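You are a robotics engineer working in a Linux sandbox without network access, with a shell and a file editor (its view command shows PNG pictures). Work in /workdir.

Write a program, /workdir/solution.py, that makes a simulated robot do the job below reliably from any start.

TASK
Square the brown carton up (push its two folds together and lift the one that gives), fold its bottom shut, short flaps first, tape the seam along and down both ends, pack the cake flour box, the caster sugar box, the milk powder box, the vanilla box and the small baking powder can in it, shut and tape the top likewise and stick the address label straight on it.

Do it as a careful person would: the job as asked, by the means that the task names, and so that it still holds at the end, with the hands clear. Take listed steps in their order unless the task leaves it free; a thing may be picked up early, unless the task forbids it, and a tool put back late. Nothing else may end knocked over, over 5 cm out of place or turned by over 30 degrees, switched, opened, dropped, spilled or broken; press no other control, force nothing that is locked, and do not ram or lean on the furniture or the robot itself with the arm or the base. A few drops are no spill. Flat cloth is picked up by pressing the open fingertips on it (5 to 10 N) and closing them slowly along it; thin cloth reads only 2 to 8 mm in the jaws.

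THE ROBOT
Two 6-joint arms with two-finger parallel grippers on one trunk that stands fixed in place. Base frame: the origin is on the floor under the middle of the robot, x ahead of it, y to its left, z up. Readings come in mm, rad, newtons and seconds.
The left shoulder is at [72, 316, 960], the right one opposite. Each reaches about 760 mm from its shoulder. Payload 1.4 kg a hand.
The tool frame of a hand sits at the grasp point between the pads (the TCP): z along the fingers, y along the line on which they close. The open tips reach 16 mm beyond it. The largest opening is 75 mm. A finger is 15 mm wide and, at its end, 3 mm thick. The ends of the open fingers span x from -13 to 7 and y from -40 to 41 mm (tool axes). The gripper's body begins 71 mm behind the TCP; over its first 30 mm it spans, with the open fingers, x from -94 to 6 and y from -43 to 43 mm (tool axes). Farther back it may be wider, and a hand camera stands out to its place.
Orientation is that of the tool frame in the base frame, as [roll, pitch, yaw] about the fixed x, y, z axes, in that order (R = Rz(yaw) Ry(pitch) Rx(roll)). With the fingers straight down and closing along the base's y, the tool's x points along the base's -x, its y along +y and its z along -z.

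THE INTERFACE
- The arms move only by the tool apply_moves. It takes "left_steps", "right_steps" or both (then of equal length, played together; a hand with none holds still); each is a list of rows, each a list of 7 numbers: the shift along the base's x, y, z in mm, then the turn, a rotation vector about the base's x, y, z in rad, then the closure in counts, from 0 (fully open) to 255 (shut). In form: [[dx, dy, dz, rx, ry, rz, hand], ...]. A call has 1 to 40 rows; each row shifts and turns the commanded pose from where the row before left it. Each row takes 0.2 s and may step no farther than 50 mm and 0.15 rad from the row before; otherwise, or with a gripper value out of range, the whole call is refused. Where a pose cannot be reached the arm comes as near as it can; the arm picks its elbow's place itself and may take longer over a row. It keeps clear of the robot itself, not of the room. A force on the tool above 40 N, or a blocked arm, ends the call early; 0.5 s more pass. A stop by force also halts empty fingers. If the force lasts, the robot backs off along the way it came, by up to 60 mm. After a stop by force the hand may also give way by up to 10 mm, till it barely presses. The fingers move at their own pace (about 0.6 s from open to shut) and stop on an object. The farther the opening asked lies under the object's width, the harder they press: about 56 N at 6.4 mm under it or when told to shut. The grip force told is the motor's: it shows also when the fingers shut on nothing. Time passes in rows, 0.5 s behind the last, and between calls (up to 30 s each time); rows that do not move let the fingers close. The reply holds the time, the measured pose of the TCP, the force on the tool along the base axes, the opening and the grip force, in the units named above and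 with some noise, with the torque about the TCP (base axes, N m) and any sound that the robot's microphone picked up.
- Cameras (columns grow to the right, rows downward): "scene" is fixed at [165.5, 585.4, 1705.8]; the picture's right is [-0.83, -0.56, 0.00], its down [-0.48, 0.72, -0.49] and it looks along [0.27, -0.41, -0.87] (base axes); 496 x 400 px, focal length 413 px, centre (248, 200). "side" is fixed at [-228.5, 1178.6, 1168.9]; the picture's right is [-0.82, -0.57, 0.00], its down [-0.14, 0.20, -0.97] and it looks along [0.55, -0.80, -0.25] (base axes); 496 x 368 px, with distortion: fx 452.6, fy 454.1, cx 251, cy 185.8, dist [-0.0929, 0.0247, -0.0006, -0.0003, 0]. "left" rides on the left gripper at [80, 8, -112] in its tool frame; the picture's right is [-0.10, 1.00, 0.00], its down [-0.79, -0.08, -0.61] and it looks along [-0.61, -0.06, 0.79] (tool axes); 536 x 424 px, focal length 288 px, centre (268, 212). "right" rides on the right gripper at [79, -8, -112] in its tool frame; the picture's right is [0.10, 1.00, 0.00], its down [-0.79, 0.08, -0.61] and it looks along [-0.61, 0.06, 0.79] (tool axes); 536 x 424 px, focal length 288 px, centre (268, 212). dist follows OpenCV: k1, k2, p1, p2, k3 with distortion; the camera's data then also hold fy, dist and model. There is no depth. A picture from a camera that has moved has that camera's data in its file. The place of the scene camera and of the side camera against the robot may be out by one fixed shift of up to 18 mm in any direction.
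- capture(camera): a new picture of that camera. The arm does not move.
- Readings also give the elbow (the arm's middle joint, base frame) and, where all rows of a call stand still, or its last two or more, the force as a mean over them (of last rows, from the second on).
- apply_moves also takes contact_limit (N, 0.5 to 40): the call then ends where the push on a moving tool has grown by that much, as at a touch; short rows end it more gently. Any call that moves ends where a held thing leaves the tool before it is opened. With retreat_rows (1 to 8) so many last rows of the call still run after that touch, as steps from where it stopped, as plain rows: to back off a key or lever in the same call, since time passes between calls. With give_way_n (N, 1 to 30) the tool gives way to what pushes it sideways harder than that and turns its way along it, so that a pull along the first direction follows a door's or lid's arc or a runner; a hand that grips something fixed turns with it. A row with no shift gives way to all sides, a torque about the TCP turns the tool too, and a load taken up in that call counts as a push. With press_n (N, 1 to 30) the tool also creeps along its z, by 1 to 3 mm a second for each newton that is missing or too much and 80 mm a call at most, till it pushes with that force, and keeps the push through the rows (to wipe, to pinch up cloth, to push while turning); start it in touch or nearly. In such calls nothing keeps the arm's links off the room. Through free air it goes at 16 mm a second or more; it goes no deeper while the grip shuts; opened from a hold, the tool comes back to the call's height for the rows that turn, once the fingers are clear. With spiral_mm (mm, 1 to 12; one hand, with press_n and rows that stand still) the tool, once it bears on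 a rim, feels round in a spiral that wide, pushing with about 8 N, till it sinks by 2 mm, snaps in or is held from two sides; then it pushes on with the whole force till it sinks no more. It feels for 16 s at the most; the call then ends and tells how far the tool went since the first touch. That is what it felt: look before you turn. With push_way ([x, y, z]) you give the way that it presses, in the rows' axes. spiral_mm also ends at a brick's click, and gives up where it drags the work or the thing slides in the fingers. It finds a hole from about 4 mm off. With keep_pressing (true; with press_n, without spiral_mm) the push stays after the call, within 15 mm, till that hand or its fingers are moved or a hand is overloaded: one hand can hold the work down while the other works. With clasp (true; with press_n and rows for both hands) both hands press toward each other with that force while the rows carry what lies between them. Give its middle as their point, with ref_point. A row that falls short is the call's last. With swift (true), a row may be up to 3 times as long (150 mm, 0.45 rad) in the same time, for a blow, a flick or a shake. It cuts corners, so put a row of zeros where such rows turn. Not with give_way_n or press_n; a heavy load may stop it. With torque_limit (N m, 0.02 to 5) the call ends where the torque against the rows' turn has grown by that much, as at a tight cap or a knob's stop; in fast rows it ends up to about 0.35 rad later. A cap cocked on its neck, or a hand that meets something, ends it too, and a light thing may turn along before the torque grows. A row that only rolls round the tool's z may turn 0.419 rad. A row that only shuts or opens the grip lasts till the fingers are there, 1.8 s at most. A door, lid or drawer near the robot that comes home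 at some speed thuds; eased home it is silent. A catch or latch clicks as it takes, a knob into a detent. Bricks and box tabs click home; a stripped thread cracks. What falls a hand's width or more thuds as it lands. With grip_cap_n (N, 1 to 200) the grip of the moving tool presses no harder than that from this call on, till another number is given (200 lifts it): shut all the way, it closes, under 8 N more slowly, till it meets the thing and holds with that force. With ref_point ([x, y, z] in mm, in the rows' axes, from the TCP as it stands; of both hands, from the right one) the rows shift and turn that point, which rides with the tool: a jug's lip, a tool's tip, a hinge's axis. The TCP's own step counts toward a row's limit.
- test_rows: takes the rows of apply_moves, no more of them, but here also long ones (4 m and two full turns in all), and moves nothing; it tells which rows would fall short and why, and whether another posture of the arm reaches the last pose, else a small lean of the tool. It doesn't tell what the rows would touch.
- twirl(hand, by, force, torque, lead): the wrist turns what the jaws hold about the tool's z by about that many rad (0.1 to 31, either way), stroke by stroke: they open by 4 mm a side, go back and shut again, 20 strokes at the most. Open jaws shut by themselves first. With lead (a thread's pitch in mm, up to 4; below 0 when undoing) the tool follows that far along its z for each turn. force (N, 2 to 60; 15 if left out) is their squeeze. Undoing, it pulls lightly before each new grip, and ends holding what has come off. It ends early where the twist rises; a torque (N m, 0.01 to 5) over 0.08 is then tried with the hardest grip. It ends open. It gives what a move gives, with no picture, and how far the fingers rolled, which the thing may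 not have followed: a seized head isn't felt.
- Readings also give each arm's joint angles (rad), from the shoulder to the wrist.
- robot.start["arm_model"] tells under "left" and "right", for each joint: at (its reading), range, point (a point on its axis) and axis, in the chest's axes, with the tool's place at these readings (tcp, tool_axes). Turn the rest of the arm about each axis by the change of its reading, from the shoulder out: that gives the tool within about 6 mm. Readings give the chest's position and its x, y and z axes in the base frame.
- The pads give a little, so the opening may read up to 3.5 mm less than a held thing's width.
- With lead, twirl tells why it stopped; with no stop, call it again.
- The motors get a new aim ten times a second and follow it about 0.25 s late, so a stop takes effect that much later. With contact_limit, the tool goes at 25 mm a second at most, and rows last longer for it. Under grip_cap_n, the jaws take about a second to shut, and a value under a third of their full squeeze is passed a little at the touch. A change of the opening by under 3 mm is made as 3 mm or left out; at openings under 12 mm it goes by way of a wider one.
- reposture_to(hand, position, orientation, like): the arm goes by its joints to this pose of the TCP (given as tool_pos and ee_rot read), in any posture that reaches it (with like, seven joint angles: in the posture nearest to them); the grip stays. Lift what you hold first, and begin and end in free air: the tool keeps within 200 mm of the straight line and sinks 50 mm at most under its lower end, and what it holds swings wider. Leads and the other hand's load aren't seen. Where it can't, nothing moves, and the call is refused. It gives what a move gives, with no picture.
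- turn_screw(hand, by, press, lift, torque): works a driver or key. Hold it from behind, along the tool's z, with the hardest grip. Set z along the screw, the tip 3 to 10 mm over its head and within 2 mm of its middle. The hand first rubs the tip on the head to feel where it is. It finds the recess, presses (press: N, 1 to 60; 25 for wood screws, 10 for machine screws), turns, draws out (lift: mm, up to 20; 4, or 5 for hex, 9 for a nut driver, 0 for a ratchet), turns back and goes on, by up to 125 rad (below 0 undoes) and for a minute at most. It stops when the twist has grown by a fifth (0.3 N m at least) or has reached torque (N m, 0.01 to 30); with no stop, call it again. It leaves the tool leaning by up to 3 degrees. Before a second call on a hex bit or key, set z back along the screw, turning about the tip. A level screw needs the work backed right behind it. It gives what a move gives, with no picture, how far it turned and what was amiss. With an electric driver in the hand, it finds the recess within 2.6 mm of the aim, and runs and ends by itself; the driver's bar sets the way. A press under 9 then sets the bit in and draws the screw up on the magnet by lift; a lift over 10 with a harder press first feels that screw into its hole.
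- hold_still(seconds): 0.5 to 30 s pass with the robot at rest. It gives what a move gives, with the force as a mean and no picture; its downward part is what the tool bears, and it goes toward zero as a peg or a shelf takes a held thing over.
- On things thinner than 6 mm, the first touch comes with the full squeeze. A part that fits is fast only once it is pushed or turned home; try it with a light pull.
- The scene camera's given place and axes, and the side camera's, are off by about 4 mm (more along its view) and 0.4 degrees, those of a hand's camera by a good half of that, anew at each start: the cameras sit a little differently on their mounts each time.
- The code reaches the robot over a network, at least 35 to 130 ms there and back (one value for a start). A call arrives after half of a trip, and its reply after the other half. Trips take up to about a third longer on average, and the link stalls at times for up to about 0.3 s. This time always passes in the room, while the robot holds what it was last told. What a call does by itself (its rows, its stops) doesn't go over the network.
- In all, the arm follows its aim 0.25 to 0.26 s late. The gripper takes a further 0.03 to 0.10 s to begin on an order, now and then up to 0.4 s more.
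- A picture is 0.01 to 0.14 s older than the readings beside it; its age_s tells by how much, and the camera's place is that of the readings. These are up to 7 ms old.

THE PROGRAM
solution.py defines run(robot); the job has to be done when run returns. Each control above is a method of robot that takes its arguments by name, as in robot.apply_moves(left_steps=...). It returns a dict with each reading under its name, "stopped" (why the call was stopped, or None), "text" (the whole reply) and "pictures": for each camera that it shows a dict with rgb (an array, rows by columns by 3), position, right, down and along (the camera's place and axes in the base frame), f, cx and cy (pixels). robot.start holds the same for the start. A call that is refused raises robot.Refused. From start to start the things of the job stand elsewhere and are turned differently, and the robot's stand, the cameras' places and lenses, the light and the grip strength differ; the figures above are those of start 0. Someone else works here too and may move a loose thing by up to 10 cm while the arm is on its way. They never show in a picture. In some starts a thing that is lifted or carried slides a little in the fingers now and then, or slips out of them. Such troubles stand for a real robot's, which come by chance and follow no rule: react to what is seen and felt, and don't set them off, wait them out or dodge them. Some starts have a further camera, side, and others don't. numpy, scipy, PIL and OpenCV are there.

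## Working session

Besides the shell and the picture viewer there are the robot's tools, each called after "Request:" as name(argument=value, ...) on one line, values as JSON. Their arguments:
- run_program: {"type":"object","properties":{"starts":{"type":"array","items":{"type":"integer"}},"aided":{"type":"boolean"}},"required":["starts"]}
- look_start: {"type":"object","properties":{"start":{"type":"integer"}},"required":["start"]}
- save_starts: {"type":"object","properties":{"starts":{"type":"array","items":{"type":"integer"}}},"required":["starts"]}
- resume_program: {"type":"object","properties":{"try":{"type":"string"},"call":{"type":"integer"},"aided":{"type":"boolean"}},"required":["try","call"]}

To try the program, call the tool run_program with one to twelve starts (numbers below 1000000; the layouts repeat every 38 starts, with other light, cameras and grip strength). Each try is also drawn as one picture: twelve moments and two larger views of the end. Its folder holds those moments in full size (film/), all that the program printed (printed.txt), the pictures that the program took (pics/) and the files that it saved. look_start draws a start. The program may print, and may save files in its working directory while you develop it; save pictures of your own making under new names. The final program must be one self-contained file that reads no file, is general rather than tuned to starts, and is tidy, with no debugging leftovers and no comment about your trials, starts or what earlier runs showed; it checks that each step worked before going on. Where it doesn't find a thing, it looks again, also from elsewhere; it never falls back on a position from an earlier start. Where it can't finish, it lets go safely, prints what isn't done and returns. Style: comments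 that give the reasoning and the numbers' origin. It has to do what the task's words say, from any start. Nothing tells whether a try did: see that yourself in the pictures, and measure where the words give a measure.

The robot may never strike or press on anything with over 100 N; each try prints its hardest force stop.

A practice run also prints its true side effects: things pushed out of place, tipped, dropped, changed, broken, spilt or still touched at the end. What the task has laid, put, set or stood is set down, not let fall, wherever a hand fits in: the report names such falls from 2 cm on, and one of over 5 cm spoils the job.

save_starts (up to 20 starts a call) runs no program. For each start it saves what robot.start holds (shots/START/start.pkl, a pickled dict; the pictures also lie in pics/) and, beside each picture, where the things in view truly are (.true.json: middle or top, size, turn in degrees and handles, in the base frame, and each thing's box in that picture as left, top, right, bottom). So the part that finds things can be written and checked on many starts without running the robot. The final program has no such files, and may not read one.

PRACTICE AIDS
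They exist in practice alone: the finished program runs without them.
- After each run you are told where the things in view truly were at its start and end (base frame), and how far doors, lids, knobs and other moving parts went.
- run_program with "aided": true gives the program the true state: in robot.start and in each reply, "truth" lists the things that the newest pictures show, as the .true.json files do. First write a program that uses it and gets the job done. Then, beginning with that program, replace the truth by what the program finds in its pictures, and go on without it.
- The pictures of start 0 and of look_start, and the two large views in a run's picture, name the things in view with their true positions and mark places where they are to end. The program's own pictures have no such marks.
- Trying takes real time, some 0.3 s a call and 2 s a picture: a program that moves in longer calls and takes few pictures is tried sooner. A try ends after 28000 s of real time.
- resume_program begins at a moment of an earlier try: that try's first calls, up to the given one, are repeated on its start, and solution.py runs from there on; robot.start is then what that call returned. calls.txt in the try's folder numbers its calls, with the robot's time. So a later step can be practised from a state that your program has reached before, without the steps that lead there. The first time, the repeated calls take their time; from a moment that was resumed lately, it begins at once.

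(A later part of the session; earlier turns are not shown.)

```bash
cd /workdir && cat src/a_base.py src/b_robot.py
```

```text
from copy import copy
from functools import cached_property
from itertools import product

import cv2
import numpy as np
from scipy.linalg import block_diag
from scipy.sparse.csgraph import dijkstra
from scipy.spatial.distance import cdist
from scipy.spatial.transform import Rotation

# ----------------------------------------------------------------------------------------------
# Geometry. Lengths in mm; a pose is (point, rotation matrix) in the base frame.
# ----------------------------------------------------------------------------------------------
X, Y, Z = np.eye(3)
LEFT, RIGHT = "left", "right"
SIDE = {LEFT: 1, RIGHT: -1}
OTHER = {LEFT: RIGHT, RIGHT: LEFT}


class Trouble(Exception):
    """A step could not be brought about; the message says which."""


def require(good, otherwise):
    if not good:
        raise Trouble(otherwise)


def vec(*values):
    return np.array(values, float)


def unit(v):
    return np.asarray(v, float) / np.linalg.norm(v)


def sind(degrees):
    return np.sin(np.radians(degrees))


def cosd(degrees):
    return np.cos(np.radians(degrees))


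def azimuth(v):
    return np.degrees(np.arctan2(v[1], v[0]))


def turned(rotvec):
    return cv2.Rodrigues(np.asarray(rotvec, float))[0]


def rot(axis, degrees):
    return turned(unit(axis) * np.radians(degrees))


def rotvec(R):
    return Rotation.from_matrix(R).as_rotvec()


def cross(a, b):
    return vec(a[1] * b[2] - a[2] * b[1], a[2] * b[0] - a[0] * b[2], a[0] * b[1] - a[1] * b[0])


def frame(z, x=None, y=None):
    """Axes with z as given, and x (or y) as near to the given direction as it can be."""
    z = unit(z)
    if y is None:
        y = cross(z, x)
    x = unit(cross(y, z))
    return np.column_stack([x, cross(z, x), z])


# ----------------------------------------------------------------------------------------------
# The arms. robot.start["arm_model"], turned back to all joints at zero, gives these figures.
# ----------------------------------------------------------------------------------------------
JOINT_RANGE = np.array([[-2.583, 3.019], [-1.536, 2.059], [0.035, 3.054],
                        [-1.536, 1.536], [0.035, 3.107], [-2.059, 2.059]])
UPPER_ARM, FOREARM, FOREARM_KINK, WRIST_LINK = 264.0, np.hypot(245, 60), np.arctan2(60, 245), 74.0
WRIST_TO_TCP = vec(44, 0, 166.3)
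JOINT_LEVER = vec(400, 400, 330, 230, 170, 110)    # about how far a radian of each joint moves the hand


def chain(hand, q):
    """Tool pose at joint angles q, and a point on each joint's axis with that axis."""
    s = SIDE[hand]
    out, across = vec(np.cos(q[0]), -s * np.sin(q[0]), 0), vec(s * np.sin(q[0]), np.cos(q[0]), 0)

    def leaning(angle):
        return out * np.sin(angle) + Z * np.cos(angle)

    foot = vec(60, 300 * s, 960)
    shoulder = foot + 20 * out
    elbow = shoulder + UPPER_ARM * leaning(q[1])
    knuckle = elbow + FOREARM * leaning(q[1] + q[2] - FOREARM_KINK)
    link, normal = leaning(q[1] + q[2] + q[3]), leaning(q[1] + q[2] + q[3] + np.pi / 2)
    wrist = knuckle + WRIST_LINK * link
    z = link * np.sin(q[4]) - s * across * np.cos(q[4])
    x = normal * np.cos(q[5]) - s * cross(z, normal) * np.sin(q[5])
    R = np.column_stack([x, cross(z, x), z])
    points = np.array([foot, shoulder, elbow, knuckle, wrist, wrist])
    axes = np.array([-s * Z, across, across, across, -s * normal, -s * z])
    return wrist + R @ WRIST_TO_TCP, R, points, axes


def pose_at(hand, q):
    return chain(hand, q)[:2]


def joints_for(hand, p, R, offset=0.0):
    """Joint angles for a tool pose, and the room (rad) from their readings to the nearest limit; < 0: no reach."""
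    s = SIDE[hand]
    wrist = p - R @ WRIST_TO_TCP - vec(60, 300 * s, 960)
    azimuth = np.arctan2(wrist[1], wrist[0])
    out = vec(np.cos(azimuth), np.sin(azimuth), 0)
    z = R[:, 2]
    pitch = np.arctan2(z @ out, z[2])
    if pitch < -1:
        pitch += 2 * np.pi
    normal = out * np.cos(pitch) - Z * np.sin(pitch)
    r, h = wrist @ out - 20 - WRIST_LINK * np.sin(pitch), wrist[2] - WRIST_LINK * np.cos(pitch)
    span = np.hypot(r, h)
    bend = np.arccos(np.clip((span ** 2 - UPPER_ARM ** 2 - FOREARM ** 2) / (2 * UPPER_ARM * FOREARM), -1, 1))
    q2 = np.arctan2(r, h) - np.arctan2(FOREARM * np.sin(bend), UPPER_ARM + FOREARM * np.cos(bend))
    q3 = bend + FOREARM_KINK
    q = vec(-s * azimuth, q2, q3, pitch - q2 - q3, np.arccos(np.clip(-s * (z @ cross(Z, out)), -1, 1)),
            -s * np.arctan2(-(R[:, 1] @ normal), R[:, 0] @ normal))
    # The last 8 mm before the arm is stretched straight count as out of reach.
    stretch = (UPPER_ARM + FOREARM - 8 - span) / 100
    return q, min((q - offset - JOINT_RANGE[:, 0]).min(), (JOINT_RANGE[:, 1] - q + offset).min(), stretch)


def torques(hand, q, force, at):
    """Joint torques (N m) from a force (N) at a point given in tool axes."""
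    p, R, points, axes = chain(hand, q)
    return np.einsum("ij,ij->i", np.cross((p + R @ at - points) / 1000, force), axes)


def own_weight(hand, q):
    """Joint torques (N m) from the links' weight; the masses (kg) are those usual for such an arm."""
    p, R, points, axes = chain(hand, q)
    links = [(1.24, (points[1] + points[2]) / 2), (0.85, (points[2] + points[3]) / 2),
             (0.46, 0.2 * points[3] + 0.8 * points[4]), (0.35, points[4] + 35 * R[:, 2]),
             (0.70, p + R @ vec(-40, 0, -85))]
    total = np.zeros(6)
    for k, (mass, centre) in enumerate(links):
        lever = (centre - points[:k + 2]) / 1000
        total[:k + 2] += 9.81 * mass * (lever[:, 0] * axes[:k + 2, 1] - lever[:, 1] * axes[:k + 2, 0])
    return total


class View:
    """A hand's picture, without the rows that its gripper fills, and the pose of its camera (axes: right, down, along)."""

    def __init__(self, picture):
        self.rgb = np.array(picture["rgb"][:296])
        self.p = vec(*picture["position"])
        self.R = Rotation.from_matrix(np.array([picture["right"], picture["down"], picture["along"]]).T).as_matrix()
        self.f = picture["f"]
        # Pixel centres lie at whole numbers here, half a pixel off the camera's own count.
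        self.centre = vec(picture["cx"], picture["cy"]) - 0.5
        self.free = np.ones(self.rgb.shape[:2], bool)
        self.colour_maps = {}

    def project(self, points):
        local = (np.asarray(points) - self.p) @ self.R
        return self.centre + self.f * local[..., :2] / np.maximum(local[..., 2:], 1.0)

    def rays(self, pixels):
        flat = (np.asarray(pixels, float) - self.centre) / self.f
        return np.concatenate([flat, np.ones(flat.shape[:-1] + (1,))], -1) @ self.R.T

    def shows(self, pixels):
        u, v = np.moveaxis(np.round(pixels).astype(int), -1, 0)
        rows, columns = self.free.shape
        inside = (u > 2) & (u < columns - 3) & (v > 2) & (v < rows - 3)
        return inside & self.free[v * inside, u * inside]

    @cached_property
    def gradients(self):
        """Slopes to the right and downward, of log brightness and two colour contrasts: free of the exposure."""
        logs = np.log(cv2.GaussianBlur(self.rgb.astype(np.float32), (0, 0), 0.6) + 20)
        planes = logs @ np.float32([[1 / 3, 1, 0], [1 / 3, -1, 1], [1 / 3, 0, -1]])
        return [cv2.Scharr(planes, -1, *way, scale=1 / 32) * self.free[..., None] for way in ((1, 0), (0, 1))]

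    def gradients_at(self, pixels):
        return np.concatenate([cv2.remap(g, np.float32(pixels), None, cv2.INTER_LINEAR) for g in self.gradients], -1)

    @cached_property
    def edge_maps(self):
        """For eight directions, at half size: the strongest such edge within 4 pixels, less what is usual there."""
        maps, gradients = [], np.concatenate([cv2.blur(g, (2, 2)) for g in self.gradients], -1)
        for angle in np.arange(8) * np.pi / 8:
            near = cv2.dilate(edge_strength(gradients, np.float32([-np.sin(angle), np.cos(angle)])), np.ones((6, 6)))
            near = cv2.GaussianBlur(near, (0, 0), 1.5)[::2, ::2]
            maps.append(np.pad((near - cv2.blur(near, (21, 21))) * self.free[::2, ::2], 1))
        return np.array(maps)

    def half_size(self, pixels):
        """Rows and columns in the maps, which are of half the size and have a border of zeros."""
        last = (vec(*self.free.shape[::-1]) + 1) // 2 + 1
        return tuple(np.moveaxis(np.clip(pixels / 2 + 1.5, 0, last).astype(int), -1, 0)[::-1])

    def near_edges(self, pixels, directions):
        return self.edge_maps[(np.round(directions * 8 / np.pi).astype(int) % 8, *self.half_size(pixels))]

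    def coloured(self, pixels, hue, saturation):
        """How much more of a colour there is at these pixels than all round them. Colour casts shift hues by 12 degrees."""
        if hue not in self.colour_maps:
            h, s, v = np.moveaxis(cv2.cvtColor(self.rgb.astype(np.float32) / 255, cv2.COLOR_RGB2HSV), -1, 0)
            like = (np.abs((h - hue + 180) % 360 - 180) < 18) * np.clip((s - saturation) / 0.15, 0, 1) * (v > 0.15) * self.free
            self.colour_maps[hue] = np.pad((cv2.blur(like, (5, 5)) - cv2.blur(like, (121, 121)))[::2, ::2], 1)
        return self.colour_maps[hue][self.half_size(pixels)]
# ----------------------------------------------------------------------------------------------
# Moving the soft arms to true poses.
# ----------------------------------------------------------------------------------------------
# A joint comes to rest this far behind its command (measured on free moves, rad).
FRICTION_LAG = np.radians([0.35, 0.75, 0.9, 0.85, 0.8, 0.65])
# Motor torque for each radian of lag (N m), from the lag under known loads.
STIFFNESS = vec(80, 80, 80, 10, 10, 10)
# Give of the gears between a motor and its link (rad for each N m), from bundle-adjusted pictures.
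GEAR_GIVE = np.radians([0.04, 0.04, 0.04, 0.35, 0.8, 0.5])
OPEN, SHUT = 0, 255


def jaws(width):
    """The closure in counts for an opening in mm."""
    return int(round(255 * (1 - np.clip(width, 0, 75) / 75)))


class Arm:
    """What is known of one arm: how its true joints differ from the read ones, and its command."""

    def __init__(self, hand, reading):
        self.hand = hand
        self.offset = np.zeros(6)    # true minus read joint angles, found from pictures
        self.give = GEAR_GIVE.copy()
        self.mount = np.zeros(6)     # error of the camera's stated place (mm) and turn (rad), tool axes
        self.bias = np.zeros(6)      # lag that friction and load don't explain, learnt while moving
        self.way = np.zeros(6)       # the direction in which each joint moved last
        self.load = (0.0, np.zeros(3))    # weight (N) in the hand and its centre in tool axes
        self.held = None             # its shape, as balls in tool axes
        self.push = np.zeros(3)      # force (N) that it is to exert
        self.touch = vec(-3, 0, 16)  # the point, in tool axes, with which it does so
        self.grip = jaws(reading[hand + "_grip_width"])
        self.read(reading)
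        self.command = self.read_pose
        self.aim = self.pose()

    def read(self, reading):
        h = self.hand
        self.read_pose = (vec(*reading[h + "_tool_pos"]), Rotation.from_euler("xyz", reading[h + "_ee_rot"]).as_matrix())
        self.q = joints_for(h, *self.read_pose)[0]
        self.force = vec(*reading.get(h + "_mean force", reading[h + "_contact_force"]))
        self.twist = vec(*reading[h + "_torque"])
        self.width = reading[h + "_grip_width"]

    def load_torque(self, q):
        return torques(self.hand, q, -self.load[0] * Z, self.load[1]) - torques(self.hand, q, self.push, self.touch)

    def true_minus_read(self, q):
        return self.offset + self.give * (own_weight(self.hand, q) + self.load_torque(q))

    def pose(self):
        """The true pose of the tool."""
        return pose_at(self.hand, self.q + self.true_minus_read(self.q))

    def point(self, in_tool):
        p, R = self.pose()
        return p + R @ in_tool

    def reading_for(self, pose):
        """The joint readings at which the tool truly has this pose."""
        q = joints_for(self.hand, *pose)[0]
        return q - self.true_minus_read(q)

    def room(self, pose):
        return joints_for(self.hand, *pose[:2], self.offset)[1]

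    def balls(self, q=None):
        return arm_balls(self.hand, joints_for(self.hand, *self.aim)[0] if q is None else q, self.width, self.held)

    def command_for(self, q):
        return q + self.bias + self.way * FRICTION_LAG - self.load_torque(q) / STIFFNESS


def row(a, b):
    """The row that leads from one command (point, axes, closure) to the next."""
    return [*map(float, b[0] - a[0]), *map(float, rotvec(b[1] @ a[1].T)), int(round(b[2]))]


def between(a, b, t):
    return a[0] + (b[0] - a[0]) * t, turned(rotvec(b[1] @ a[1].T) * t) @ a[1]


def distance(a, b):
    return max(np.linalg.norm(a[0] - b[0]), 250 * np.linalg.norm(rotvec(a[1] @ b[1].T)))


def spaced(way, count=None):
    """Evenly spaced postures along a way through joint space, some 30 mm apart unless a count is given."""
    gone = np.r_[0, np.cumsum(np.linalg.norm(np.diff(way, axis=0) * JOINT_LEVER, axis=1) + 1e-6)]
    at = np.linspace(0, gone[-1], 1 + (count or int(gone[-1] / 30) + 1))[1:]
    return np.column_stack([np.interp(at, gone, joint) for joint in np.transpose(way)])


class Robot:
    """Both arms, moved along true poses."""

    def __init__(self, link):
        self.link = link
        self.arm = {hand: Arm(hand, link.start) for hand in SIDE}
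        self.reading = link.start
        self.room = Room()

    def send(self, commands, **options):
        """Play up to 40 commands, each a row, for one hand or both."""
        rows = {hand + "_steps": list(map(row, [self.arm[hand].command, *steps], steps)) for hand, steps in commands.items()}
        try:
            self.reading = self.link.apply_moves(**rows, **options)
        except self.link.Refused as refusal:
            for hand in commands:
                self.arm[hand].aim = self.arm[hand].pose()
            raise Trouble(f"the robot refused a move ({refusal})") from None
        for arm in self.arm.values():
            arm.read(self.reading)
        short = self.reading["stopped"] or "out of reach" in self.reading["text"] and "a move fell short"
        for hand, steps in commands.items():
            arm = self.arm[hand]
            arm.command, arm.grip = steps[-1][:2], steps[-1][2]
            if short:
                # The robot has then set its command to the pose that it reached.
                arm.command, arm.aim, arm.push = arm.read_pose, arm.pose(), 0 * Z
        require(not short, short)

    def follow(self, paths, speed=150.0, wait=0, **options):
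        """Lead the hands through their lists of waypoints (of equal length) in straight lines.

        A waypoint is a pose, to which the force that the hand is to exert and then its closure may
        be added. speed is in mm/s, a radian of turn counting as 250 mm. wait rows stand still at the end.
        """
        points = {hand: [] for hand in paths}
        last = {hand: (*self.arm[hand].aim, self.arm[hand].push, self.arm[hand].grip) for hand in paths}
        for step in zip(*paths.values()):
            far = max(distance(point, last[hand]) for hand, point in zip(paths, step))
            count = max(1, int(np.ceil(far / min(0.2 * speed, 32.0) - 0.1)))
            for hand, point in zip(paths, step):
                a, b = last[hand], (*point, *last[hand][len(point):])
                points[hand] += [(*between(a, b, t), a[2] + (b[2] - a[2]) * t, a[3] + (b[3] - a[3]) * t)
                                 for t in np.arange(1, count + 1) / count]
                last[hand] = b
        for hand in paths:
            for point in points[hand]:
                if self.arm[hand].room(point[:2]) < -0.03:
                    raise Trouble(f"the {hand} arm cannot reach {np.round(point[0])}")
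        commands = {}
        for hand in paths:
            arm = self.arm[hand]
            turning_point = arm.reading_for(arm.aim)
            commands[hand] = []
            for p, R, push, grip in points[hand] + points[hand][-1:] * wait:
                arm.aim, arm.push = (p, R), push
                q = arm.reading_for(arm.aim)
                # The allowance for friction swings over as a joint turns back, within 0.4 degrees.
                arm.way = np.clip(arm.way + (q - turning_point) / 0.0035, -1, 1)
                turning_point = q
                commands[hand].append((*pose_at(hand, np.clip(arm.command_for(q), *(JOINT_RANGE + [0.01, -0.01]).T)), grip))
        self.play(commands, **options)

    def play(self, commands, **options):
        """Send commanded poses (and closures), splitting steps over the limits of 50 mm and 0.15 rad."""
        steps = {hand: [self.arm[hand].command] for hand in commands}
        for ends in zip(*commands.values()):
            starts = [steps[hand][-1] for hand in commands]
            parts = int(max(max(np.linalg.norm(b[0] - a[0]) / 49, np.linalg.norm(rotvec(b[1] @ a[1].T)) / 0.148)
                            for a, b in zip(starts, ends))) + 1
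            for hand, a, b in zip(commands, starts, ends):
                steps[hand] += [(*between(a, b, (k + 1) / parts), (*b, self.arm[hand].grip)[2]) for k in range(parts)]
        for first in range(1, max(map(len, steps.values())), 40):
            self.send({hand: steps[hand][first:first + 40] for hand in steps}, **options)

    def lead(self, hand, *waypoints, **options):
        self.follow({hand: waypoints}, **options)

    def lead_both(self, *stages, **options):
        """Each stage holds a waypoint for either hand."""
        self.follow({hand: [stage[hand] for stage in stages] for hand in SIDE}, **options)

    def shift(self, hand, by, **options):
        self.lead(hand, shifted(self.arm[hand].aim, by), **options)

    def swing(self, goals, **options):
        """Turn all joints evenly to the goals, which keeps them within their ranges."""
        ways = {hand: np.linspace(*(joints_for(hand, *end)[0] for end in (self.arm[hand].aim, goal)), 7)[1:] for hand, goal in goals.items()}
        self.follow({hand: [pose_at(hand, q) for q in way] for hand, way in ways.items()}, **options)

    def travel(self, goals, speed=220.0, **options):
        """Take hands to their goals by free ways: together if they stay apart, else one after the other."""
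        goals = {hand: goal for hand, goal in goals.items() if distance(goal, self.arm[hand].aim) > 0.5}
        if len(goals) == 2:
            ways = {hand: self.room.route(self.arm[hand], goal, None) for hand, goal in goals.items()}
            count = max(len(spaced(way)) for way in ways.values())
            ways = {hand: spaced(way, count) for hand, way in ways.items()}
            apart = [apartness(self.arm[LEFT].balls(a), self.arm[RIGHT].balls(b)) for a, b in zip(ways[LEFT], ways[RIGHT])]
            if min(apart) >= min(35, apart[0] - 2, apart[-1] - 2):
                return self.follow({hand: [pose_at(hand, q) for q in way] for hand, way in ways.items()}, speed, **options)
        # The hand whose goal lies farther from the other hand goes first.
        for hand in sorted(goals, key=lambda h: -apartness(self.arm[h].balls(joints_for(h, *goals[h][:2])[0]), self.arm[OTHER[h]].balls())):
            way = spaced(self.room.route(self.arm[hand], goals[hand], self.arm[OTHER[hand]].balls()))
            self.follow({hand: [pose_at(hand, q) for q in way]}, speed, **options)

    def settle(self, *hands, within=1.5, tries=3):
        """In free air: nudge the joints that friction has left off their aim."""
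        for _ in range(tries):
            commands = {}
            for hand in hands:
                arm = self.arm[hand]
                p, R = arm.pose()
                if max(np.linalg.norm(p - arm.aim[0]), 120 * np.linalg.norm(rotvec(R @ arm.aim[1].T))) < within:
                    continue
                q = arm.reading_for(arm.aim)
                error = q - arm.q
                off = np.abs(error) > np.radians([0.1, 0.12, 0.12, 0.25, 0.25, 0.4])
                onward = off & (error * arm.way > 0)
                arm.bias = np.clip(arm.bias + np.where(onward, 0.9 * error, 0.4 * error * off), -0.06, 0.06)
                arm.way = np.where(off & ~onward, 0.8 * np.sign(error), arm.way)
                commands[hand] = [pose_at(hand, arm.command_for(q))] * 2
            if not commands:
                return
            self.play(commands)

    def catch_up(self, hands, axes, within=3.0):
        """Under load the hands trail their aims: aim beyond by what is still missing along these axes."""
        arms = [self.arm[hand] for hand in hands]
        goals = [arm.aim[0] + arm.aim[1] @ arm.touch for arm in arms]
        for _ in range(2):
            missing = np.array([(goal - arm.point(arm.touch)) * axes for goal, arm in zip(goals, arms)])
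            if np.linalg.norm(missing, axis=1).max() > within:
                self.follow({arm.hand: [shifted(arm.aim, by)] for arm, by in zip(arms, np.clip(0.8 * missing, -12, 12))}, speed=30, wait=2)

    def relax(self):
        """Both hands at once stop pushing and stay where they are; one alone would let the other lunge."""
        self.lead_both({hand: (*arm.pose(), 0 * Z) for hand, arm in self.arm.items()}, speed=40, wait=1)

    def grip(self, closures, wait=2, **options):
        for hand, closure in closures.items():
            self.arm[hand].grip = closure
        self.play({hand: [self.arm[hand].command] * wait for hand in closures}, **options)

    def pause(self, seconds):
        self.link.hold_still(seconds=seconds)

    def look(self, hand):
        """A picture from a hand's camera, placed by the arm's true pose."""
        arm = self.arm[hand]
        view = View(self.link.capture(camera=hand)["pictures"][hand])
        p, R = arm.read_pose
        view.hand, view.q, view.torque = hand, arm.q, own_weight(hand, arm.q) + arm.load_torque(arm.q)
        view.on_tool = R.T @ (view.p - p), R.T @ view.R
        place(view, arm)
        other = self.arm[OTHER[hand]]
        view.free = clear_of_fingers(view.rgb.shape[:2], arm.width) & clear_of(view, other.balls() + [0, 0, 0, 14])
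        if arm.held is not None:
            view.free &= clear_of(view, carried(arm.held, *arm.pose()))
        return view


def place(view, arm, play=0.0):
    """Set a hand picture's pose from its joint readings; play is an extra turn of each joint."""
    p, R = pose_at(view.hand, view.q + arm.offset + arm.give * view.torque + play)
    view.p = p + R @ (view.on_tool[0] + arm.mount[:3])
    view.R = R @ turned(arm.mount[3:]) @ view.on_tool[1]
    # How far the camera may yet be shifted and turned: by the joints' play, and by 1 mm and 0.1 degrees more.
    by_play = camera_slopes(view)[0] * PLAY_SPREAD
    view.doubt = by_play @ by_play.T + np.diag(np.repeat([1, np.radians(0.1)], 3) ** 2)


def clear_of_fingers(shape, width):
    """Where a hand's picture is not hidden by its own gripper (outlines read off such pictures)."""
    hidden = np.zeros(shape, np.uint8)
    inward = 2.0 * (75 - width) / 2
    for side in (-1, 1):
        outline = [(76 - inward, 156), (58 - inward, 172), (58 - 1.3 * inward, 300), (250 - 2.2 * inward, 300)]
        cv2.fillConvexPoly(hidden, np.int32([(268 + side * u, v) for u, v in outline]), 1)
    return hidden == 0


def clear_of(view, balls):
    hidden = np.zeros(view.free.shape, np.uint8)
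    for pixel, depth, radius in zip(view.project(balls[:, :3]), (balls[:, :3] - view.p) @ view.R[:, 2], balls[:, 3]):
        if depth > radius + 20:
            cv2.circle(hidden, np.int32(pixel).tolist(), int(1.15 * view.f * radius / depth), 1, -1)
    return hidden == 0
```

```bash
cd /workdir && cat src/b_room.py src/d_carton.py src/f_poses.py
```

```text
# ----------------------------------------------------------------------------------------------
# Keeping clear: the things are boxes, and an arm is a cloud of points and balls.
# ----------------------------------------------------------------------------------------------
TABLE = 740.0


class Box:
    def __init__(self, p, R, size):
        self.p, self.R, self.size = np.asarray(p, float), R, np.asarray(size, float)

    def corners(self):
        return self.p + (np.array(list(product((-0.5, 0.5), repeat=3))) * self.size) @ self.R.T


def gaps(balls, boxes):
    """The least distance from balls (x, y, z, radius) to each box; below zero they are inside."""
    axes = np.array([box.R for box in boxes])
    local = balls[:, :3] @ axes - np.einsum("bi,bij->bj", np.array([box.p for box in boxes]), axes)[:, None]
    over = np.abs(local) - np.array([box.size for box in boxes])[:, None] / 2
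    return (np.linalg.norm(np.maximum(over, 0), axis=2) + np.minimum(over.max(2), 0) - balls[:, 3]).min(1)


def apartness(a, b):
    return (cdist(a[:, :3], b[:, :3]) - a[:, 3:] - b[:, 3]).min()


def carried(balls, p, R):
    return np.column_stack([p + balls[:, :3] @ R.T, balls[:, 3]])


def rod(a, b, radius, count):
    return np.column_stack([np.linspace(a, b, count), np.full(count, radius)])


# The gripper in tool axes, as stated and as measured in the scene camera's pictures: a finger is a
# wedge from its 20 x 3 mm end to its 110 x 25 mm root; behind come rail, motor and camera.
FINGER = np.vstack([rod((x0, y0, 16), (x1, y1, -58), 0, 8) for y0, y1 in ((0, 0), (3, 25))
                    for x0, x1 in zip(np.linspace(-13, 7, 5), np.linspace(-107, 7, 5))])
HAND_BODY = np.vstack([rod((x, -33, -75), (x, 33, -75), 12, 5) for x in np.linspace(-88, -6, 5)]
                      + [rod((-44, 0, -110), (-44, 0, -170), 30, 3), rod((-83, 0, -98), (-83, 0, -98), 18, 1),
                         rod((0, 0, -122), (55, 0, -122), 8, 4), rod((82, -8, -123), (82, 8, -123), 21, 2)])


def arm_balls(hand, q, width, held=None):
    """The arm from the elbow on, with what it holds (balls in tool axes)."""
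    p, R, points, axes = chain(hand, q)
    finger, normal = FINGER + [0, width / 2, 0, 0], -SIDE[hand] * axes[4]
    on_tool = [finger, finger * [1, -1, 1, 1], HAND_BODY] + ([] if held is None else [held])
    knuckle = points[3] - 40 * normal
    return np.vstack([carried(np.vstack(on_tool), p, R), rod(points[4] - 70 * normal, points[4] - 40 * normal, 32, 2),
                      rod(knuckle - 14 * axes[3], knuckle + 14 * axes[3], 35, 2), rod(points[2], points[3], 30, 8)])


class Room:
    """The things round the arms, each a list of boxes under its name."""

    def __init__(self):
        square = np.eye(3)
        self.things = {"table": [Box((700, 0, TABLE - 50), square, (1060, 1800, 100))],
                       "robot": [Box((34, 0, 830), square, (268, 840, 66)), Box((0, 0, 1300), square, (70, 70, 900))]}

    def boxes(self, but=()):
        return [box for name, boxes in self.things.items() if name not in but for box in boxes]

    def clearance(self, balls, others=None, but=()):
        least = gaps(balls, self.boxes(but)).min()
        if others is not None:
            least = min(least, apartness(balls, others))
        return least

    def route(self, arm, goal, others):
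        """Postures that take an arm to a goal, with as wide a margin as can be had."""
        for margin, leeway in ((24, 2), (12, 5), (5, 10)):
            way = self.way_with(margin, leeway, arm, goal, others)
            if way:
                return way
        raise Trouble(f"the {arm.hand} arm finds no free way to {np.round(goal[0])}")

    def way_with(self, margin, leeway, arm, goal, others):
        """Near an end that has less than the margin, what it has less the leeway will do.

        The shortest way over a net of postures is tried, and where it fails that link is struck out.
        """
        hand, width = arm.hand, max(arm.width, 75 * (1 - arm.grip / 255))

        def free(q):
            return self.clearance(arm_balls(hand, q, width, arm.held), others)

        ends = [joints_for(hand, *pose[:2])[0] for pose in (arm.aim, goal)]
        allowed = [(pose, free(q)) for pose, q in zip((arm.aim, goal), ends)]

        def fine(q):
            here = pose_at(hand, q)
            return free(q) >= min(margin, *(have - leeway + 0.2 * np.linalg.norm(here[0] - pose[0]) for pose, have in allowed))

        def steps(a, b):
            count = int(np.abs((b - a) * JOINT_LEVER).sum() / 22) + 1
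            return [a + (b - a) * (k + 1) / count for k in range(count)]

        dice, nodes, verdicts = np.random.default_rng(0), list(ends), {}
        for spread in (0, 0.12, 0.25, 0.4, 0.5):
            if spread:
                near = [joints_for(hand, p + far * way, R)[0] for p, R in (arm.aim[:2], goal[:2]) for far in (250 * spread, 500 * spread)
                        for way in (Z, -R[:, 2], unit(Z - R[:, 2]), SIDE[hand] * Y, unit(SIDE[hand] * Y - R[:, 2]), -X, X)]
                near += [ends[0] + dice.uniform(-0.1, 1.1) * (ends[1] - ends[0]) + dice.normal(0, spread, 6) for _ in range(50)]
                nodes += [q for q in np.clip(near, *(JOINT_RANGE + [0.06, -0.06]).T)
                          if joints_for(hand, *pose_at(hand, q))[1] > 0.03 and fine(q)]
            lengths = cdist(np.array(nodes) * JOINT_LEVER, np.array(nodes) * JOINT_LEVER) + 40
            for _ in range(120):
                for (i, j), good in verdicts.items():
                    lengths[i, j] *= good
                before = dijkstra(lengths, indices=0, return_predecessors=True)[1]
                if before[1] < 0:
                    break
                way = [1]
                while way[0] != 0:
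                    way.insert(0, before[way[0]])
                for i, j in zip(way, way[1:]):
                    if (i, j) not in verdicts:
                        between_them = steps(nodes[i], nodes[j])
                        verdicts[i, j] = verdicts[j, i] = all(map(fine, between_them[1::2] + between_them[::2]))
                    if not verdicts[i, j]:
                        break
                else:
                    return [nodes[i] for i in way]
        return None
# ----------------------------------------------------------------------------------------------
# The carton: four walls round a parallelogram, and eight flaps. Sizes as measured in pictures.
# ----------------------------------------------------------------------------------------------
LONG, WIDE, HIGH, FLAP, CARD = 220.0, 150.0, 101.0, 75.0, 3.5
UP, DOWN = 1, -1
NEAR, FAR = "near", "far"
WALLS = (LEFT, RIGHT, NEAR, FAR)
OUTWARD = {LEFT: 1, RIGHT: -1, NEAR: 1, FAR: -1}
OPPOSITE = {**OTHER, NEAR: FAR, FAR: NEAR}
FLAPS = list(product((UP, DOWN), WALLS))


class Carton(Thing):
    """Middle p, and axes R: along the seam to the left, toward the robot, and up to the end being worked on.

    skew is the angle by which the end walls have risen from flat (90 degrees: square), and flaps
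    holds how far each (end, wall) flap is folded in (90 degrees: shut). taped names the ends that are.
    """

    def __init__(self, p, R, skew=90.0):
        self.p, self.R, self.skew, self.flaps, self.taped = p, R, skew, dict.fromkeys(FLAPS, 0.0), ()

    along = property(lambda self: unit(self.R[:, 0] * [1, 1, 0]))
    away = property(lambda self: cross(self.along, Z))
    stands = property(lambda self: abs(self.R[2, 2]) > 0.5)
    # Short flaps that are folded in keep the walls square; without them the carton shears at a touch.
    firm = property(lambda self: any(min(self.flaps[end, hand] for hand in SIDE) > 45 for end in (UP, DOWN)))
    top = property(lambda self: self.p + (HIGH / 2 + CARD) * Z)

    def changed(self, by):
        """As for any thing; further figures change the skew and then the flaps' angles."""
        by = np.pad(by, (0, 15 - len(by)))
        return super().changed(by).but(skew=self.skew + by[6], flaps={key: self.flaps[key] + more for key, more in zip(FLAPS, by[7:])})

    def folded(self, **angles):
        """With the named upper flaps at these angles."""
        return self.but(flaps={**self.flaps, **{(UP, wall): angle for wall, angle in angles.items()}})

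    def put(self, x, y, heading):
        """Slid to this place, with the seam at this azimuth."""
        return self.at(vec(x, y, self.p[2]), rot(Z, heading - azimuth(self.along)) @ self.R)

    def resting(self, gap=0.0):
        """Raised or lowered till its lowest corner is this far over the table."""
        return self.at(self.p + (TABLE + gap - min(box.corners()[:, 2].min() for box in self.boxes())) * Z, self.R)

    def ends_swapped(self):
        """The same carton, with its sides named as after half a turn about the upright."""
        return self.but(R=self.R * [-1, -1, 1], flaps={(end, wall): self.flaps[end, OPPOSITE[wall]] for end, wall in FLAPS})

    def faces_swapped(self):
        """The same carton, with its sides named as after half a turn about the seam."""
        return self.but(R=self.R * [1, -1, -1], skew=180 - self.skew, taped=tuple(-end for end in self.taped),
                        flaps={(end, wall): self.flaps[-end, wall if wall in SIDE else OPPOSITE[wall]] for end, wall in FLAPS})

    def wall(self, name):
        """The middle of a wall's inner face, its outward normal, its direction and its width."""
        (along, toward, up), s = self.R.T, OUTWARD[name]
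        across = toward * sind(self.skew) + along * cosd(self.skew)
        if name in SIDE:
            return self.p + s * LONG / 2 * along, s * cross(across, up), across, WIDE
        return self.p + s * WIDE / 2 * across, s * toward, along, LONG

    def flap(self, wall, angle=None, end=UP):
        """The middle of a flap's crease, the way from there to its free edge, and its outward normal."""
        angle = self.flaps[end, wall] if angle is None else angle
        (middle, out, _, _), up = self.wall(wall), end * self.R[:, 2]
        # The short flaps' creases lie one card's thickness farther in, so that the long ones shut over them.
        crease = middle + (HIGH / 2 - CARD * (wall in SIDE)) * up
        return crease, up * cosd(angle) - out * sind(angle), out * cosd(angle) + up * sind(angle)

    def boxes(self):
        """The flaps in the order of FLAPS, then the walls."""
        panels = []
        for end, wall in FLAPS:
            crease, way, normal = self.flap(wall, end=end)
            width = WIDE - 2 * CARD if wall in SIDE else LONG
            panels.append(Box(crease + FLAP / 2 * way + CARD / 2 * normal, frame(way, y=normal), (width, CARD, FLAP)))
        for middle, out, _, width in map(self.wall, WALLS):
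            panels.append(Box(middle + CARD / 2 * out, frame(self.R[:, 2], y=out), (width, CARD, HIGH)))
        return panels

    solids = boxes

    def edges(self):
        return box_edges(self.boxes())

    def variants(self):
        return [self.but(skew=self.skew + more) for more in ((0, -8, 8, -16, 16) if self.stands and not self.firm else (0,))]

    def matched(self, views, others):
        if not self.stands:
            return fitted(self, (10, 10, 2 + 4 * abs(sind(2 * self.skew)), 0, 0, 6, 0.1 * (self.skew - 2)), views, others)
        return fitted(self, (8, 8, 2, 0, 0, 4, 5), views, others, (4, 3, 2, 1.5))

    def refined(self, views, corrected, others):
        """The card's two faces give twin edges, so the fit is also begun 6 mm off. Flaps spring back by
        amounts that differ, so each loose upper one is tried at all angles, with a bonus for the expected one."""
        if not self.stands:
            return self, corrected
        starts = (self.changed(np.r_[6 * way, 0, 0, 0]) for way in (self.along, self.away, -self.along, -self.away))
        carton, corrected = max([(self, corrected), *(start.matched(views, others) for start in starts)], key=lambda fit: merit(*fit, others))
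        for k, wall in enumerate(() if UP in self.taped else WALLS):
            def score(angle):
                total, seen = support(carton.folded(**{wall: angle}), corrected, others, range(12 * k, 12 * k + 12), 2.0)
                return total - 0.33 * seen + 8 * (abs(angle - self.flaps[UP, wall]) < 12)
            carton = carton.folded(**{wall: max(np.arange(-44, 105, 4.0), key=score)})
        flaps = [(4 if end == UP else 2) * (end not in self.taped) for end, _ in FLAPS]
        return fitted(carton, (5, 5, 2, 0.7, 0.7, 3, 4, *flaps), views, others, (3, 2, 2, 1.5, 1.2, 1))
# ----------------------------------------------------------------------------------------------
# How the hands meet the things. The angles keep the gripper's body and camera off the flaps.
# ----------------------------------------------------------------------------------------------
TIP = vec(-3, 0, 16)       # the middle of the shut fingers' end
TIP_CORNERS = np.array(list(product((-13, 7), (-3, 3), (16.0,))))
TOE = vec(7, 0, 16)        # the end of the fingers' straight side
SOLE = vec(-57, 0, -17)    # the middle of their sloping side, which is 110 mm long


def with_point(p, R, point=TIP):
    """The pose that puts a point of the tool at p."""
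    return p - R @ point, R


def touching(p, normal, R):
    """The pose in which the shut fingers' foremost corner meets, at p, a face with this normal."""
    return with_point(p, R, TIP_CORNERS[np.argmin(TIP_CORNERS @ (normal @ R))])


def shifted(pose, by):
    return pose[0] + by, pose[1]


def backed(pose, by):
    return shifted(pose, -by * pose[1][:, 2])


def leaning(hand, along, lean, tilt):
    """Fingers down and closing along a line, their tips leant inward along it and tilted away from the robot."""
    away = cross(along, Z)
    return rot(along, -tilt) @ rot(away, -SIDE[hand] * lean) @ pointing(0, azimuth(away))


def short_flap_push(carton, hand, angle, tilt, gap=0.0):
    """The fingertip on a short flap, 56 mm from the crease; the hand rights itself as it goes into the carton."""
    crease, way, normal = carton.flap(hand, angle)
    R = leaning(hand, carton.along, np.interp(angle, (-25, 0, 90, 150, 170), (42, 36, 24, 2, -8)), np.interp(angle, (45, 120), (tilt, 10)))
    return with_point(crease + 56 * way + (CARD + gap) * normal - 20 * carton.away, R, TIP - 3 * SIDE[hand] * Y)


def short_flap_splay(carton, hand, angle, tilt, gap=0.0):
    """The fingertip on a short flap's inner face."""
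    crease, way, normal = carton.flap(hand, angle)
    R = leaning(hand, carton.along, np.interp(angle or 0, (-110, 0), (20, 2)), tilt)
    return touching(crease + 56 * way - gap * normal - 15 * (hand == RIGHT) * carton.away, -normal, R)


def flap_pinch(carton, wall, angle, lean, aside, out, bend=0.0):
    """The left jaws round a long flap, aside of its middle and so far out from its crease, leant from its left end."""
    crease, way, normal = carton.flap(wall, angle)
    inward, along = -way * cosd(bend) - normal * sind(bend), carton.R[:, 0]
    return (crease + out * way + CARD / 2 * normal + aside * along,
            frame(inward * cosd(lean) - along * sind(lean), x=along * cosd(lean) + inward * sind(lean)))


def from_the_end(hand, along, lean):
    """Fingers closing across the seam, leant in from the hand's own end of it."""
    return frame(-Z * cosd(lean) - SIDE[hand] * along * sind(lean), x=SIDE[hand] * along)


def sole_down(p, toe_way, lean):
    """The sloping side laid level at p, the tips toward toe_way: a press 110 mm long."""
    return with_point(p, rot(toe_way, -lean) @ frame(toe_way * sind(37) - Z * cosd(37), x=toe_way), SOLE)


def astride(carton, height, lean):
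    """The left fingertips to either side of the seam, 25 mm from its left end."""
    return with_point(carton.top + 85 * carton.along + height * Z, from_the_end(LEFT, carton.along, lean), TOE)


def holding(thing, hold):
    """The tool's pose when it has a thing there; hold is the thing's pose in tool axes."""
    R = thing.R @ hold[1].T
    return thing.p - R @ hold[0], R


def hold_of(thing, pose):
    return pose[1].T @ (thing.p - pose[0]), pose[1].T @ thing.R


def gun_grasp(gun):
    """The handle taken close behind the roll, where the gun droops least, with the camera toward the roller."""
    return gun.p + gun.R @ vec(-42, HANDLE[1], -6), frame(-gun.R[:, 2], x=gun.R[:, 0])


def gun_pivot_grasp(gun):
    """The handle taken the other way round, as the wrist's range allows it where the gun lies."""
    return gun.p + gun.R @ vec(-72, HANDLE[1], 0), gun.R @ pointing(10)


def gun_on(carton, along, height, rake, aside=0.0):
    """The gun with its roller's middle at this place over the seam; with a rake of 0 it points straight down."""
    ahead = -Z * cosd(rake) - carton.along * sind(rake)
    R = np.column_stack([ahead, cross(carton.R[:, 1], ahead), carton.R[:, 1]])
    return GUN.at(carton.top + along * carton.along + height * Z + aside * carton.away - R @ ROLLER, R)


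def end_clasp(hand, p, along, gap, tilt):
    """A fingertip on an end wall, on the line through p."""
    s = SIDE[hand]
    return touching(p + s * (LONG / 2 + CARD + gap) * along, s * along, rot(Z, -s * 12) @ leaning(hand, along, 38, tilt))
```

```bash
cd /workdir && cat src/g_job.py src/z_run.py
```

```text
# ----------------------------------------------------------------------------------------------
# The job's footing: what is known of the things, where to look from, and where the work is easiest.
# ----------------------------------------------------------------------------------------------
CARTON, TAPE_GUN, ADDRESS, LABEL_FEEDER = "carton", "tape gun", "address label", "label feeder"
PARKED = {hand: (vec(330, 470 * s, 990), pointing(20, 10 * s)) for hand, s in SIDE.items()}
SURE = 0.45      # a merit above what chance gives
EASY = 10.0      # a margin (see Job.ease) that leaves nothing to wish for
ENOUGH = 3.0     # and one that will do
# Changes to a viewpoint that is out of reach: swing round the target, height (degrees), distance, roll.
VIEW_CHANGES = sorted(product((0, 15, -15, 35, -35), (45, 55, 35, 65), (0, -50, 60, -110), (0, 30, -30)),
                      key=lambda c: abs(c[0]) + abs(c[1] - 45) + abs(c[2]) / 5 + abs(c[3]) / 3)


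class Work:
    """Key poses of a piece of work, as stages {hand: pose}, for each of its choices; earlier ones are preferred.

    A stage may name the carton as it then stands, for the hands' bodies to clear. touches names what the fingers may touch.
    """

    def __init__(self, stages, *choices, touches=(), width=8.0):
        self.stages, self.choices, self.touches, self.width = stages, list(product(*choices)), touches, width


class Job(Robot):
    def __init__(self, link):
        super().__init__(link)
        self.things = {}
        self.table_edge = None
        self.gun_home = None     # where the tape gun lay at first
        self.gun_rest = None     # and where it lies between the strips
        self.packed = []
        self.hold = None         # the pose, in tool axes, of the gun or the label in the right hand

    carton = property(lambda self: self.things[CARTON])

    def note(self, name, thing):
        self.things[name], self.room.things[name] = thing, thing.boxes()

    def forget(self, name):
        del self.room.things[name]
        return self.things.pop(name)

    def viewpoint(self, hand, target, swing, far, others):
        """A free pose that has the target 20 degrees off the fingers, in the middle of the picture's clear part."""
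        bearing = azimuth(vec(60, 300 * SIDE[hand], 0) - target) + 14 + swing
        for more_swing, height, farther, roll in VIEW_CHANGES:
            way = rot(Z, bearing + more_swing) @ vec(cosd(height), 0, sind(height))
            pose = with_point(target + (far + farther) * way, frame(-way, x=-Z) @ rot(Z, roll) @ rot(Y, 20), vec(80, 8 * SIDE[hand], -112))
            if self.arm[hand].room(pose) > 0.08 and self.room.clearance(arm_balls(hand, joints_for(hand, *pose)[0], 0), others) > 35:
                return pose
        raise Trouble(f"the {hand} camera finds no place to look from")

    def pictures(self, target, hands, swing=0.0, far=400.0):
        goals = {hand: PARKED[hand] for hand in SIDE if self.arm[hand].held is None}
        others = None
        for hand in hands:
            self.arm[hand].grip, goals[hand] = SHUT, self.viewpoint(hand, target, swing, far, others)
            others = self.arm[hand].balls(joints_for(hand, *goals[hand])[0])
        self.travel(goals)
        self.grip({hand: SHUT for hand in hands}, wait=1)
        return [self.look(hand) for hand in hands]

    def locate(self, name, *guesses, hands=SIDE):
        """Find a thing where it is expected; failing that, in any of the guessed states round there, from more sides."""
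        guesses = guesses or (self.things[name],)
        self.note(name, guesses[0])
        hands, others, views = [hand for hand in hands if self.arm[hand].held is None], bulk_of(self.things, name), []
        for swing, far in ((0, 400), (-35, 480), (35, 480)):
            views += self.pictures(guesses[0].p + 20 * Z, hands, swing, far)
            thing, sure = found(guesses[0], views, others, grid(36, 36, 6), range(-12, 13, 3))
            if sure < SURE:
                thing, sure = max((found(guess, views, others, grid(130, 130, 8), range(-48, 49, 4)) for guess in guesses),
                                  key=lambda fit: fit[1])
            if sure >= SURE:
                self.note(name, thing)
                return thing
        raise Trouble(f"the {name} is not to be seen")

    def confirm(self, name, *hands):
        """A last look from close by: someone may have moved the thing while the hands were on their way."""
        others = bulk_of(self.things, name)
        thing, views = fitted(self.things[name], (2, 2, 2, 0, 0, 1), [self.look(hand) for hand in hands], others)
        if merit(thing, views, others) < 0.25:
            raise Trouble(f"the {name} is not where it was")

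    def confirm_hold(self):
        self.look(RIGHT)

    def approach(self, goals, name=CARTON, still=()):
        """Go to the poses from which a step begins; an idle hand keeps out of the way."""
        self.travel({**PARKED, **goals})
        hands = [hand for hand in goals if hand not in still]
        self.settle(*hands, tries=2)
        self.confirm(name, *hands)

    def ease(self, stages, touches=(), width=8.0, floor=-np.inf):
        """The least margin at these stages: in mm to the things, and in hundredths of a radian to the joints' ends."""
        postures = [{hand: joints_for(hand, *stage[hand][:2], self.arm[hand].offset) for hand in SIDE if hand in stage} for stage in stages]
        least, boxes = min(100 * room for posture in postures for _, room in posture.values()), self.room.boxes((CARTON, *touches))
        for stage, posture in zip(stages, postures):
            if least <= floor:
                break
            arms = [arm_balls(hand, q, width) for hand, (q, _) in posture.items()]
            balls = np.vstack(arms)
            least = min(least, gaps(balls, boxes).min())
            if len(arms) == 2:
                least = min(least, apartness(*arms) - 20)    # the robot itself keeps its arms some 20 mm apart
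            if CARTON in stage:
                # The balls enclose the bodies generously, and a flap gives way.
                least = min(least, gaps(balls[balls[:, 3] > 0], stage[CARTON].boxes()).min() + 8)
        return least

    def best_choice(self, work, thing, floor=-np.inf):
        best = floor, work.choices[0]
        for choice in work.choices:
            ease = self.ease(work.stages(thing, *choice), work.touches, work.width, best[0])
            best = max(best, (ease, choice), key=lambda pair: pair[0])
            if ease >= EASY:
                break
        return best

    def choose(self, work, thing=None):
        ease, choice = self.best_choice(work, thing or self.carton)
        if ease < -ENOUGH:
            raise Trouble("the hands have no room for the next step")
        return choice

    def suits(self, works, carton):
        return all(self.best_choice(work, carton, 0)[0] >= ENOUGH for work in works)

    def best_place(self, works, places):
        """Of (carton, cost) pairs, the carton that leaves these works the widest margins; None if none will do."""
        best, chosen = np.exp(ENOUGH / 4), None
        for carton, cost in sorted(places, key=lambda place: place[1]):
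            for work in works:
                if cost < best:
                    cost += np.exp(-min(self.best_choice(work, carton, -4 * np.log(best - cost))[0], 2 * EASY) / 4)
            if cost < best - 1e-6:
                best, chosen = cost, carton
        return chosen

    def standing_place(self, works, later, carton, headings=range(95, 131, 5)):
        """The best place for these works, and if it can be for the later ones too.

        The erect carton is to stand all on the table, with room to turn: its corners lie 138 mm out.
        """
        places = []
        for x, y in product(range(370, 491, 12), range(-100, 181, 20)):
            gap = self.room.clearance(np.array([[x, y, TABLE + 4, 138]]), but=(CARTON, "table"))
            for heading in headings:
                inside = x - LONG / 2 * abs(cosd(heading)) - WIDE / 2 * sind(heading) - self.table_edge
                way = np.linalg.norm(carton.p[:2] - (x, y)) + 2 * abs(heading - azimuth(carton.along))
                places.append((carton.put(x, y, heading), np.exp(-gap / 8) + np.exp(-(inside + 15) / 8) + way / 3000))
        place = self.best_place([*works, *later], places) or self.best_place(works, places)
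        require(place, "there is no place on the table where the arms can do the next step")
        return place

    def withdraw(self):
        """Let go of any flap, and back off whichever way is the freest."""
        self.relax()
        for hand, arm in self.arm.items():
            if self.room.clearance(arm.balls()) < 25:
                if arm.held is None:
                    self.grip({hand: jaws(arm.width + 20 * (arm.grip == SHUT and arm.width > 1))})
                back = -arm.aim[1][:, 2]
                ways = [shifted(arm.aim, far * unit(way)) for far in (70, 40, 15) for way in (back, back + Z, Z)]
                self.lead(hand, max(ways, key=lambda pose: min(self.room.clearance(arm.balls(joints_for(hand, *pose)[0])),
                                                               1000 * arm.room(pose))), speed=60)

    def attempt(self, what, step, look_again=None, done=lambda: False, tries=3):
        """Do a step, which raises Trouble unless it sees its result; after trouble, back off, look and try again.

        Unless told otherwise, it is the carton that is looked for.
        """
        for _ in range(tries):
            try:
                return step()
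            except Trouble as trouble:
                print(f"While trying to {what}: {trouble}.")
                self.withdraw()
                (look_again or (lambda: self.locate(CARTON)))()
                if done():
                    return None
        raise Trouble(f"could not {what}")


def look_round(job):
    """Calibrate the arms, and find all things on the table."""
    calibration = survey(job)
    seen_by = {hand: [view for view in calibration.views if view.hand == hand] for hand in SIDE}
    middle = [view for view in calibration.views if abs(view.p[1]) < 260]

    heights = {}

    def search(name, thing, views, shifts, turns, least=SURE):
        views, others, heights[name] = list(views), bulk_of(job.things, name), thing.p[2]
        for swing in (0, -40, 40, None):
            guess, sure = found(thing, views, others, shifts, turns)
            if sure >= least:
                return job.note(name, guess)
            require(swing is not None, f"the {name} is not to be seen")
            views += job.pictures(guess.p if swing else thing.p, [LEFT if thing.p[1] > 0 else RIGHT], swing, 480)

    search("leaflet", LEAFLET, middle, grid(160, 180, 8), range(-27, 28, 3))
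    search(CARTON, flat_carton(), middle, grid(160, 200, 8), range(-36, 37, 3))
    search("board", BOARD, seen_by[RIGHT], grid(130, 130, 8), range(-24, 25, 3), 0.38)
    for name in (FLOUR, SUGAR, MILK, VANILLA):
        search(name, GOODS[name], seen_by[LEFT], grid(260, 260, 8), range(0, 180, 10))
    calibration.refine(job.things, heights)
    for arm in job.arm.values():
        arm.aim = arm.pose()
    for name, thing in job.things.items():
        job.note(name, thing)
    search(CAN, GOODS[CAN], seen_by[LEFT], grid(260, 260, 4), [0])
    search("tray", TRAY, seen_by[LEFT], grid(170, 170, 8), range(0, 180, 4))
    board = job.things["board"]
    for name, thing in ((TAPE_GUN, GUN), (ADDRESS, LABEL), (LABEL_FEEDER, FEEDER)):
        search(name, thing.at(vec(*board.p[:2], thing.p[2]), board.R), seen_by[RIGHT], grid(130, 130, 6), range(-12, 13, 3))
    job.gun_home = job.things[TAPE_GUN]

    # The table reaches at least as far as the things on it do, but for a corner that may overhang.
    nearest = min(box.corners()[:, 0].min() for name in (CARTON, "board", "tray") for box in job.things[name].boxes()) + 20
    views = job.pictures(vec(nearest - 50, 0, TABLE), [LEFT], -70, 460) + job.pictures(vec(nearest - 50, 0, TABLE), [RIGHT], 42, 460)
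    edge, sure = found(TABLE_EDGE.at(vec(nearest - 70, 0, TABLE), np.eye(3)), views, bulk_of(job.things, None), grid(80, 0, 4), (-2, 0, 2))
    job.table_edge = edge.p[0] if sure >= SURE else nearest
# ----------------------------------------------------------------------------------------------
# The job from beginning to end.
# ----------------------------------------------------------------------------------------------
def get_gun_ready(job):
    job.attempt("turn the tape gun", lambda: ready_gun(job), lambda: job.locate(TAPE_GUN, hands=[RIGHT]))


def erect_carton(job):
    job.attempt("square the carton up", lambda: square_up(job), lambda: find_lying(job, job.carton.skew), lambda: is_square(job.carton))


def stand_carton(job):
    lay = job.carton
    job.attempt("stand the carton up", lambda: stand_up(job), lambda: job.locate(CARTON, job.carton, lay), lambda: job.carton.stands)


def shut_bottom(job):
    fold_shut(job, 166)


def tape_bottom(job):
    tape_seam(job, [CLASP])


def set_upright(job):
    job.attempt("turn the carton over", lambda: turn_over(job), lambda: find_either_way_up(job), lambda: UP not in job.carton.taped)


def shut_top(job):
    job.attempt("move the carton", lambda: arrange(job, shutting(job)))
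    fold_shut(job, 140)


def tape_top(job):
    tape_seam(job, [])


def put_gun_back(job):
    job.attempt("put the tape gun back", lambda: slide_gun(job, job.gun_home), lambda: job.locate(TAPE_GUN, hands=[RIGHT]),
                lambda: gun_lies_at(job.things[TAPE_GUN], job.gun_home))


STEPS = [("finding the things", look_round), ("readying the tape gun", get_gun_ready), ("squaring the carton up", erect_carton),
         ("standing it up", stand_carton), ("folding the bottom shut", shut_bottom), ("taping the bottom", tape_bottom),
         ("turning the carton over", set_upright), ("packing", pack_goods), ("folding the top shut", shut_top),
         ("taping the top", tape_top), ("sticking the label on", stick_label), ("putting the tape gun back", put_gun_back)]


def run(robot):
    job = Job(robot)
    for k, (_, step) in enumerate(STEPS):
        try:
            step(job)
        except Trouble as trouble:
            print(f"Stopped: {trouble}. Not done: {', '.join(name for name, _ in STEPS[k:])}.")
            break
    job.withdraw()
    job.travel(PARKED)
```

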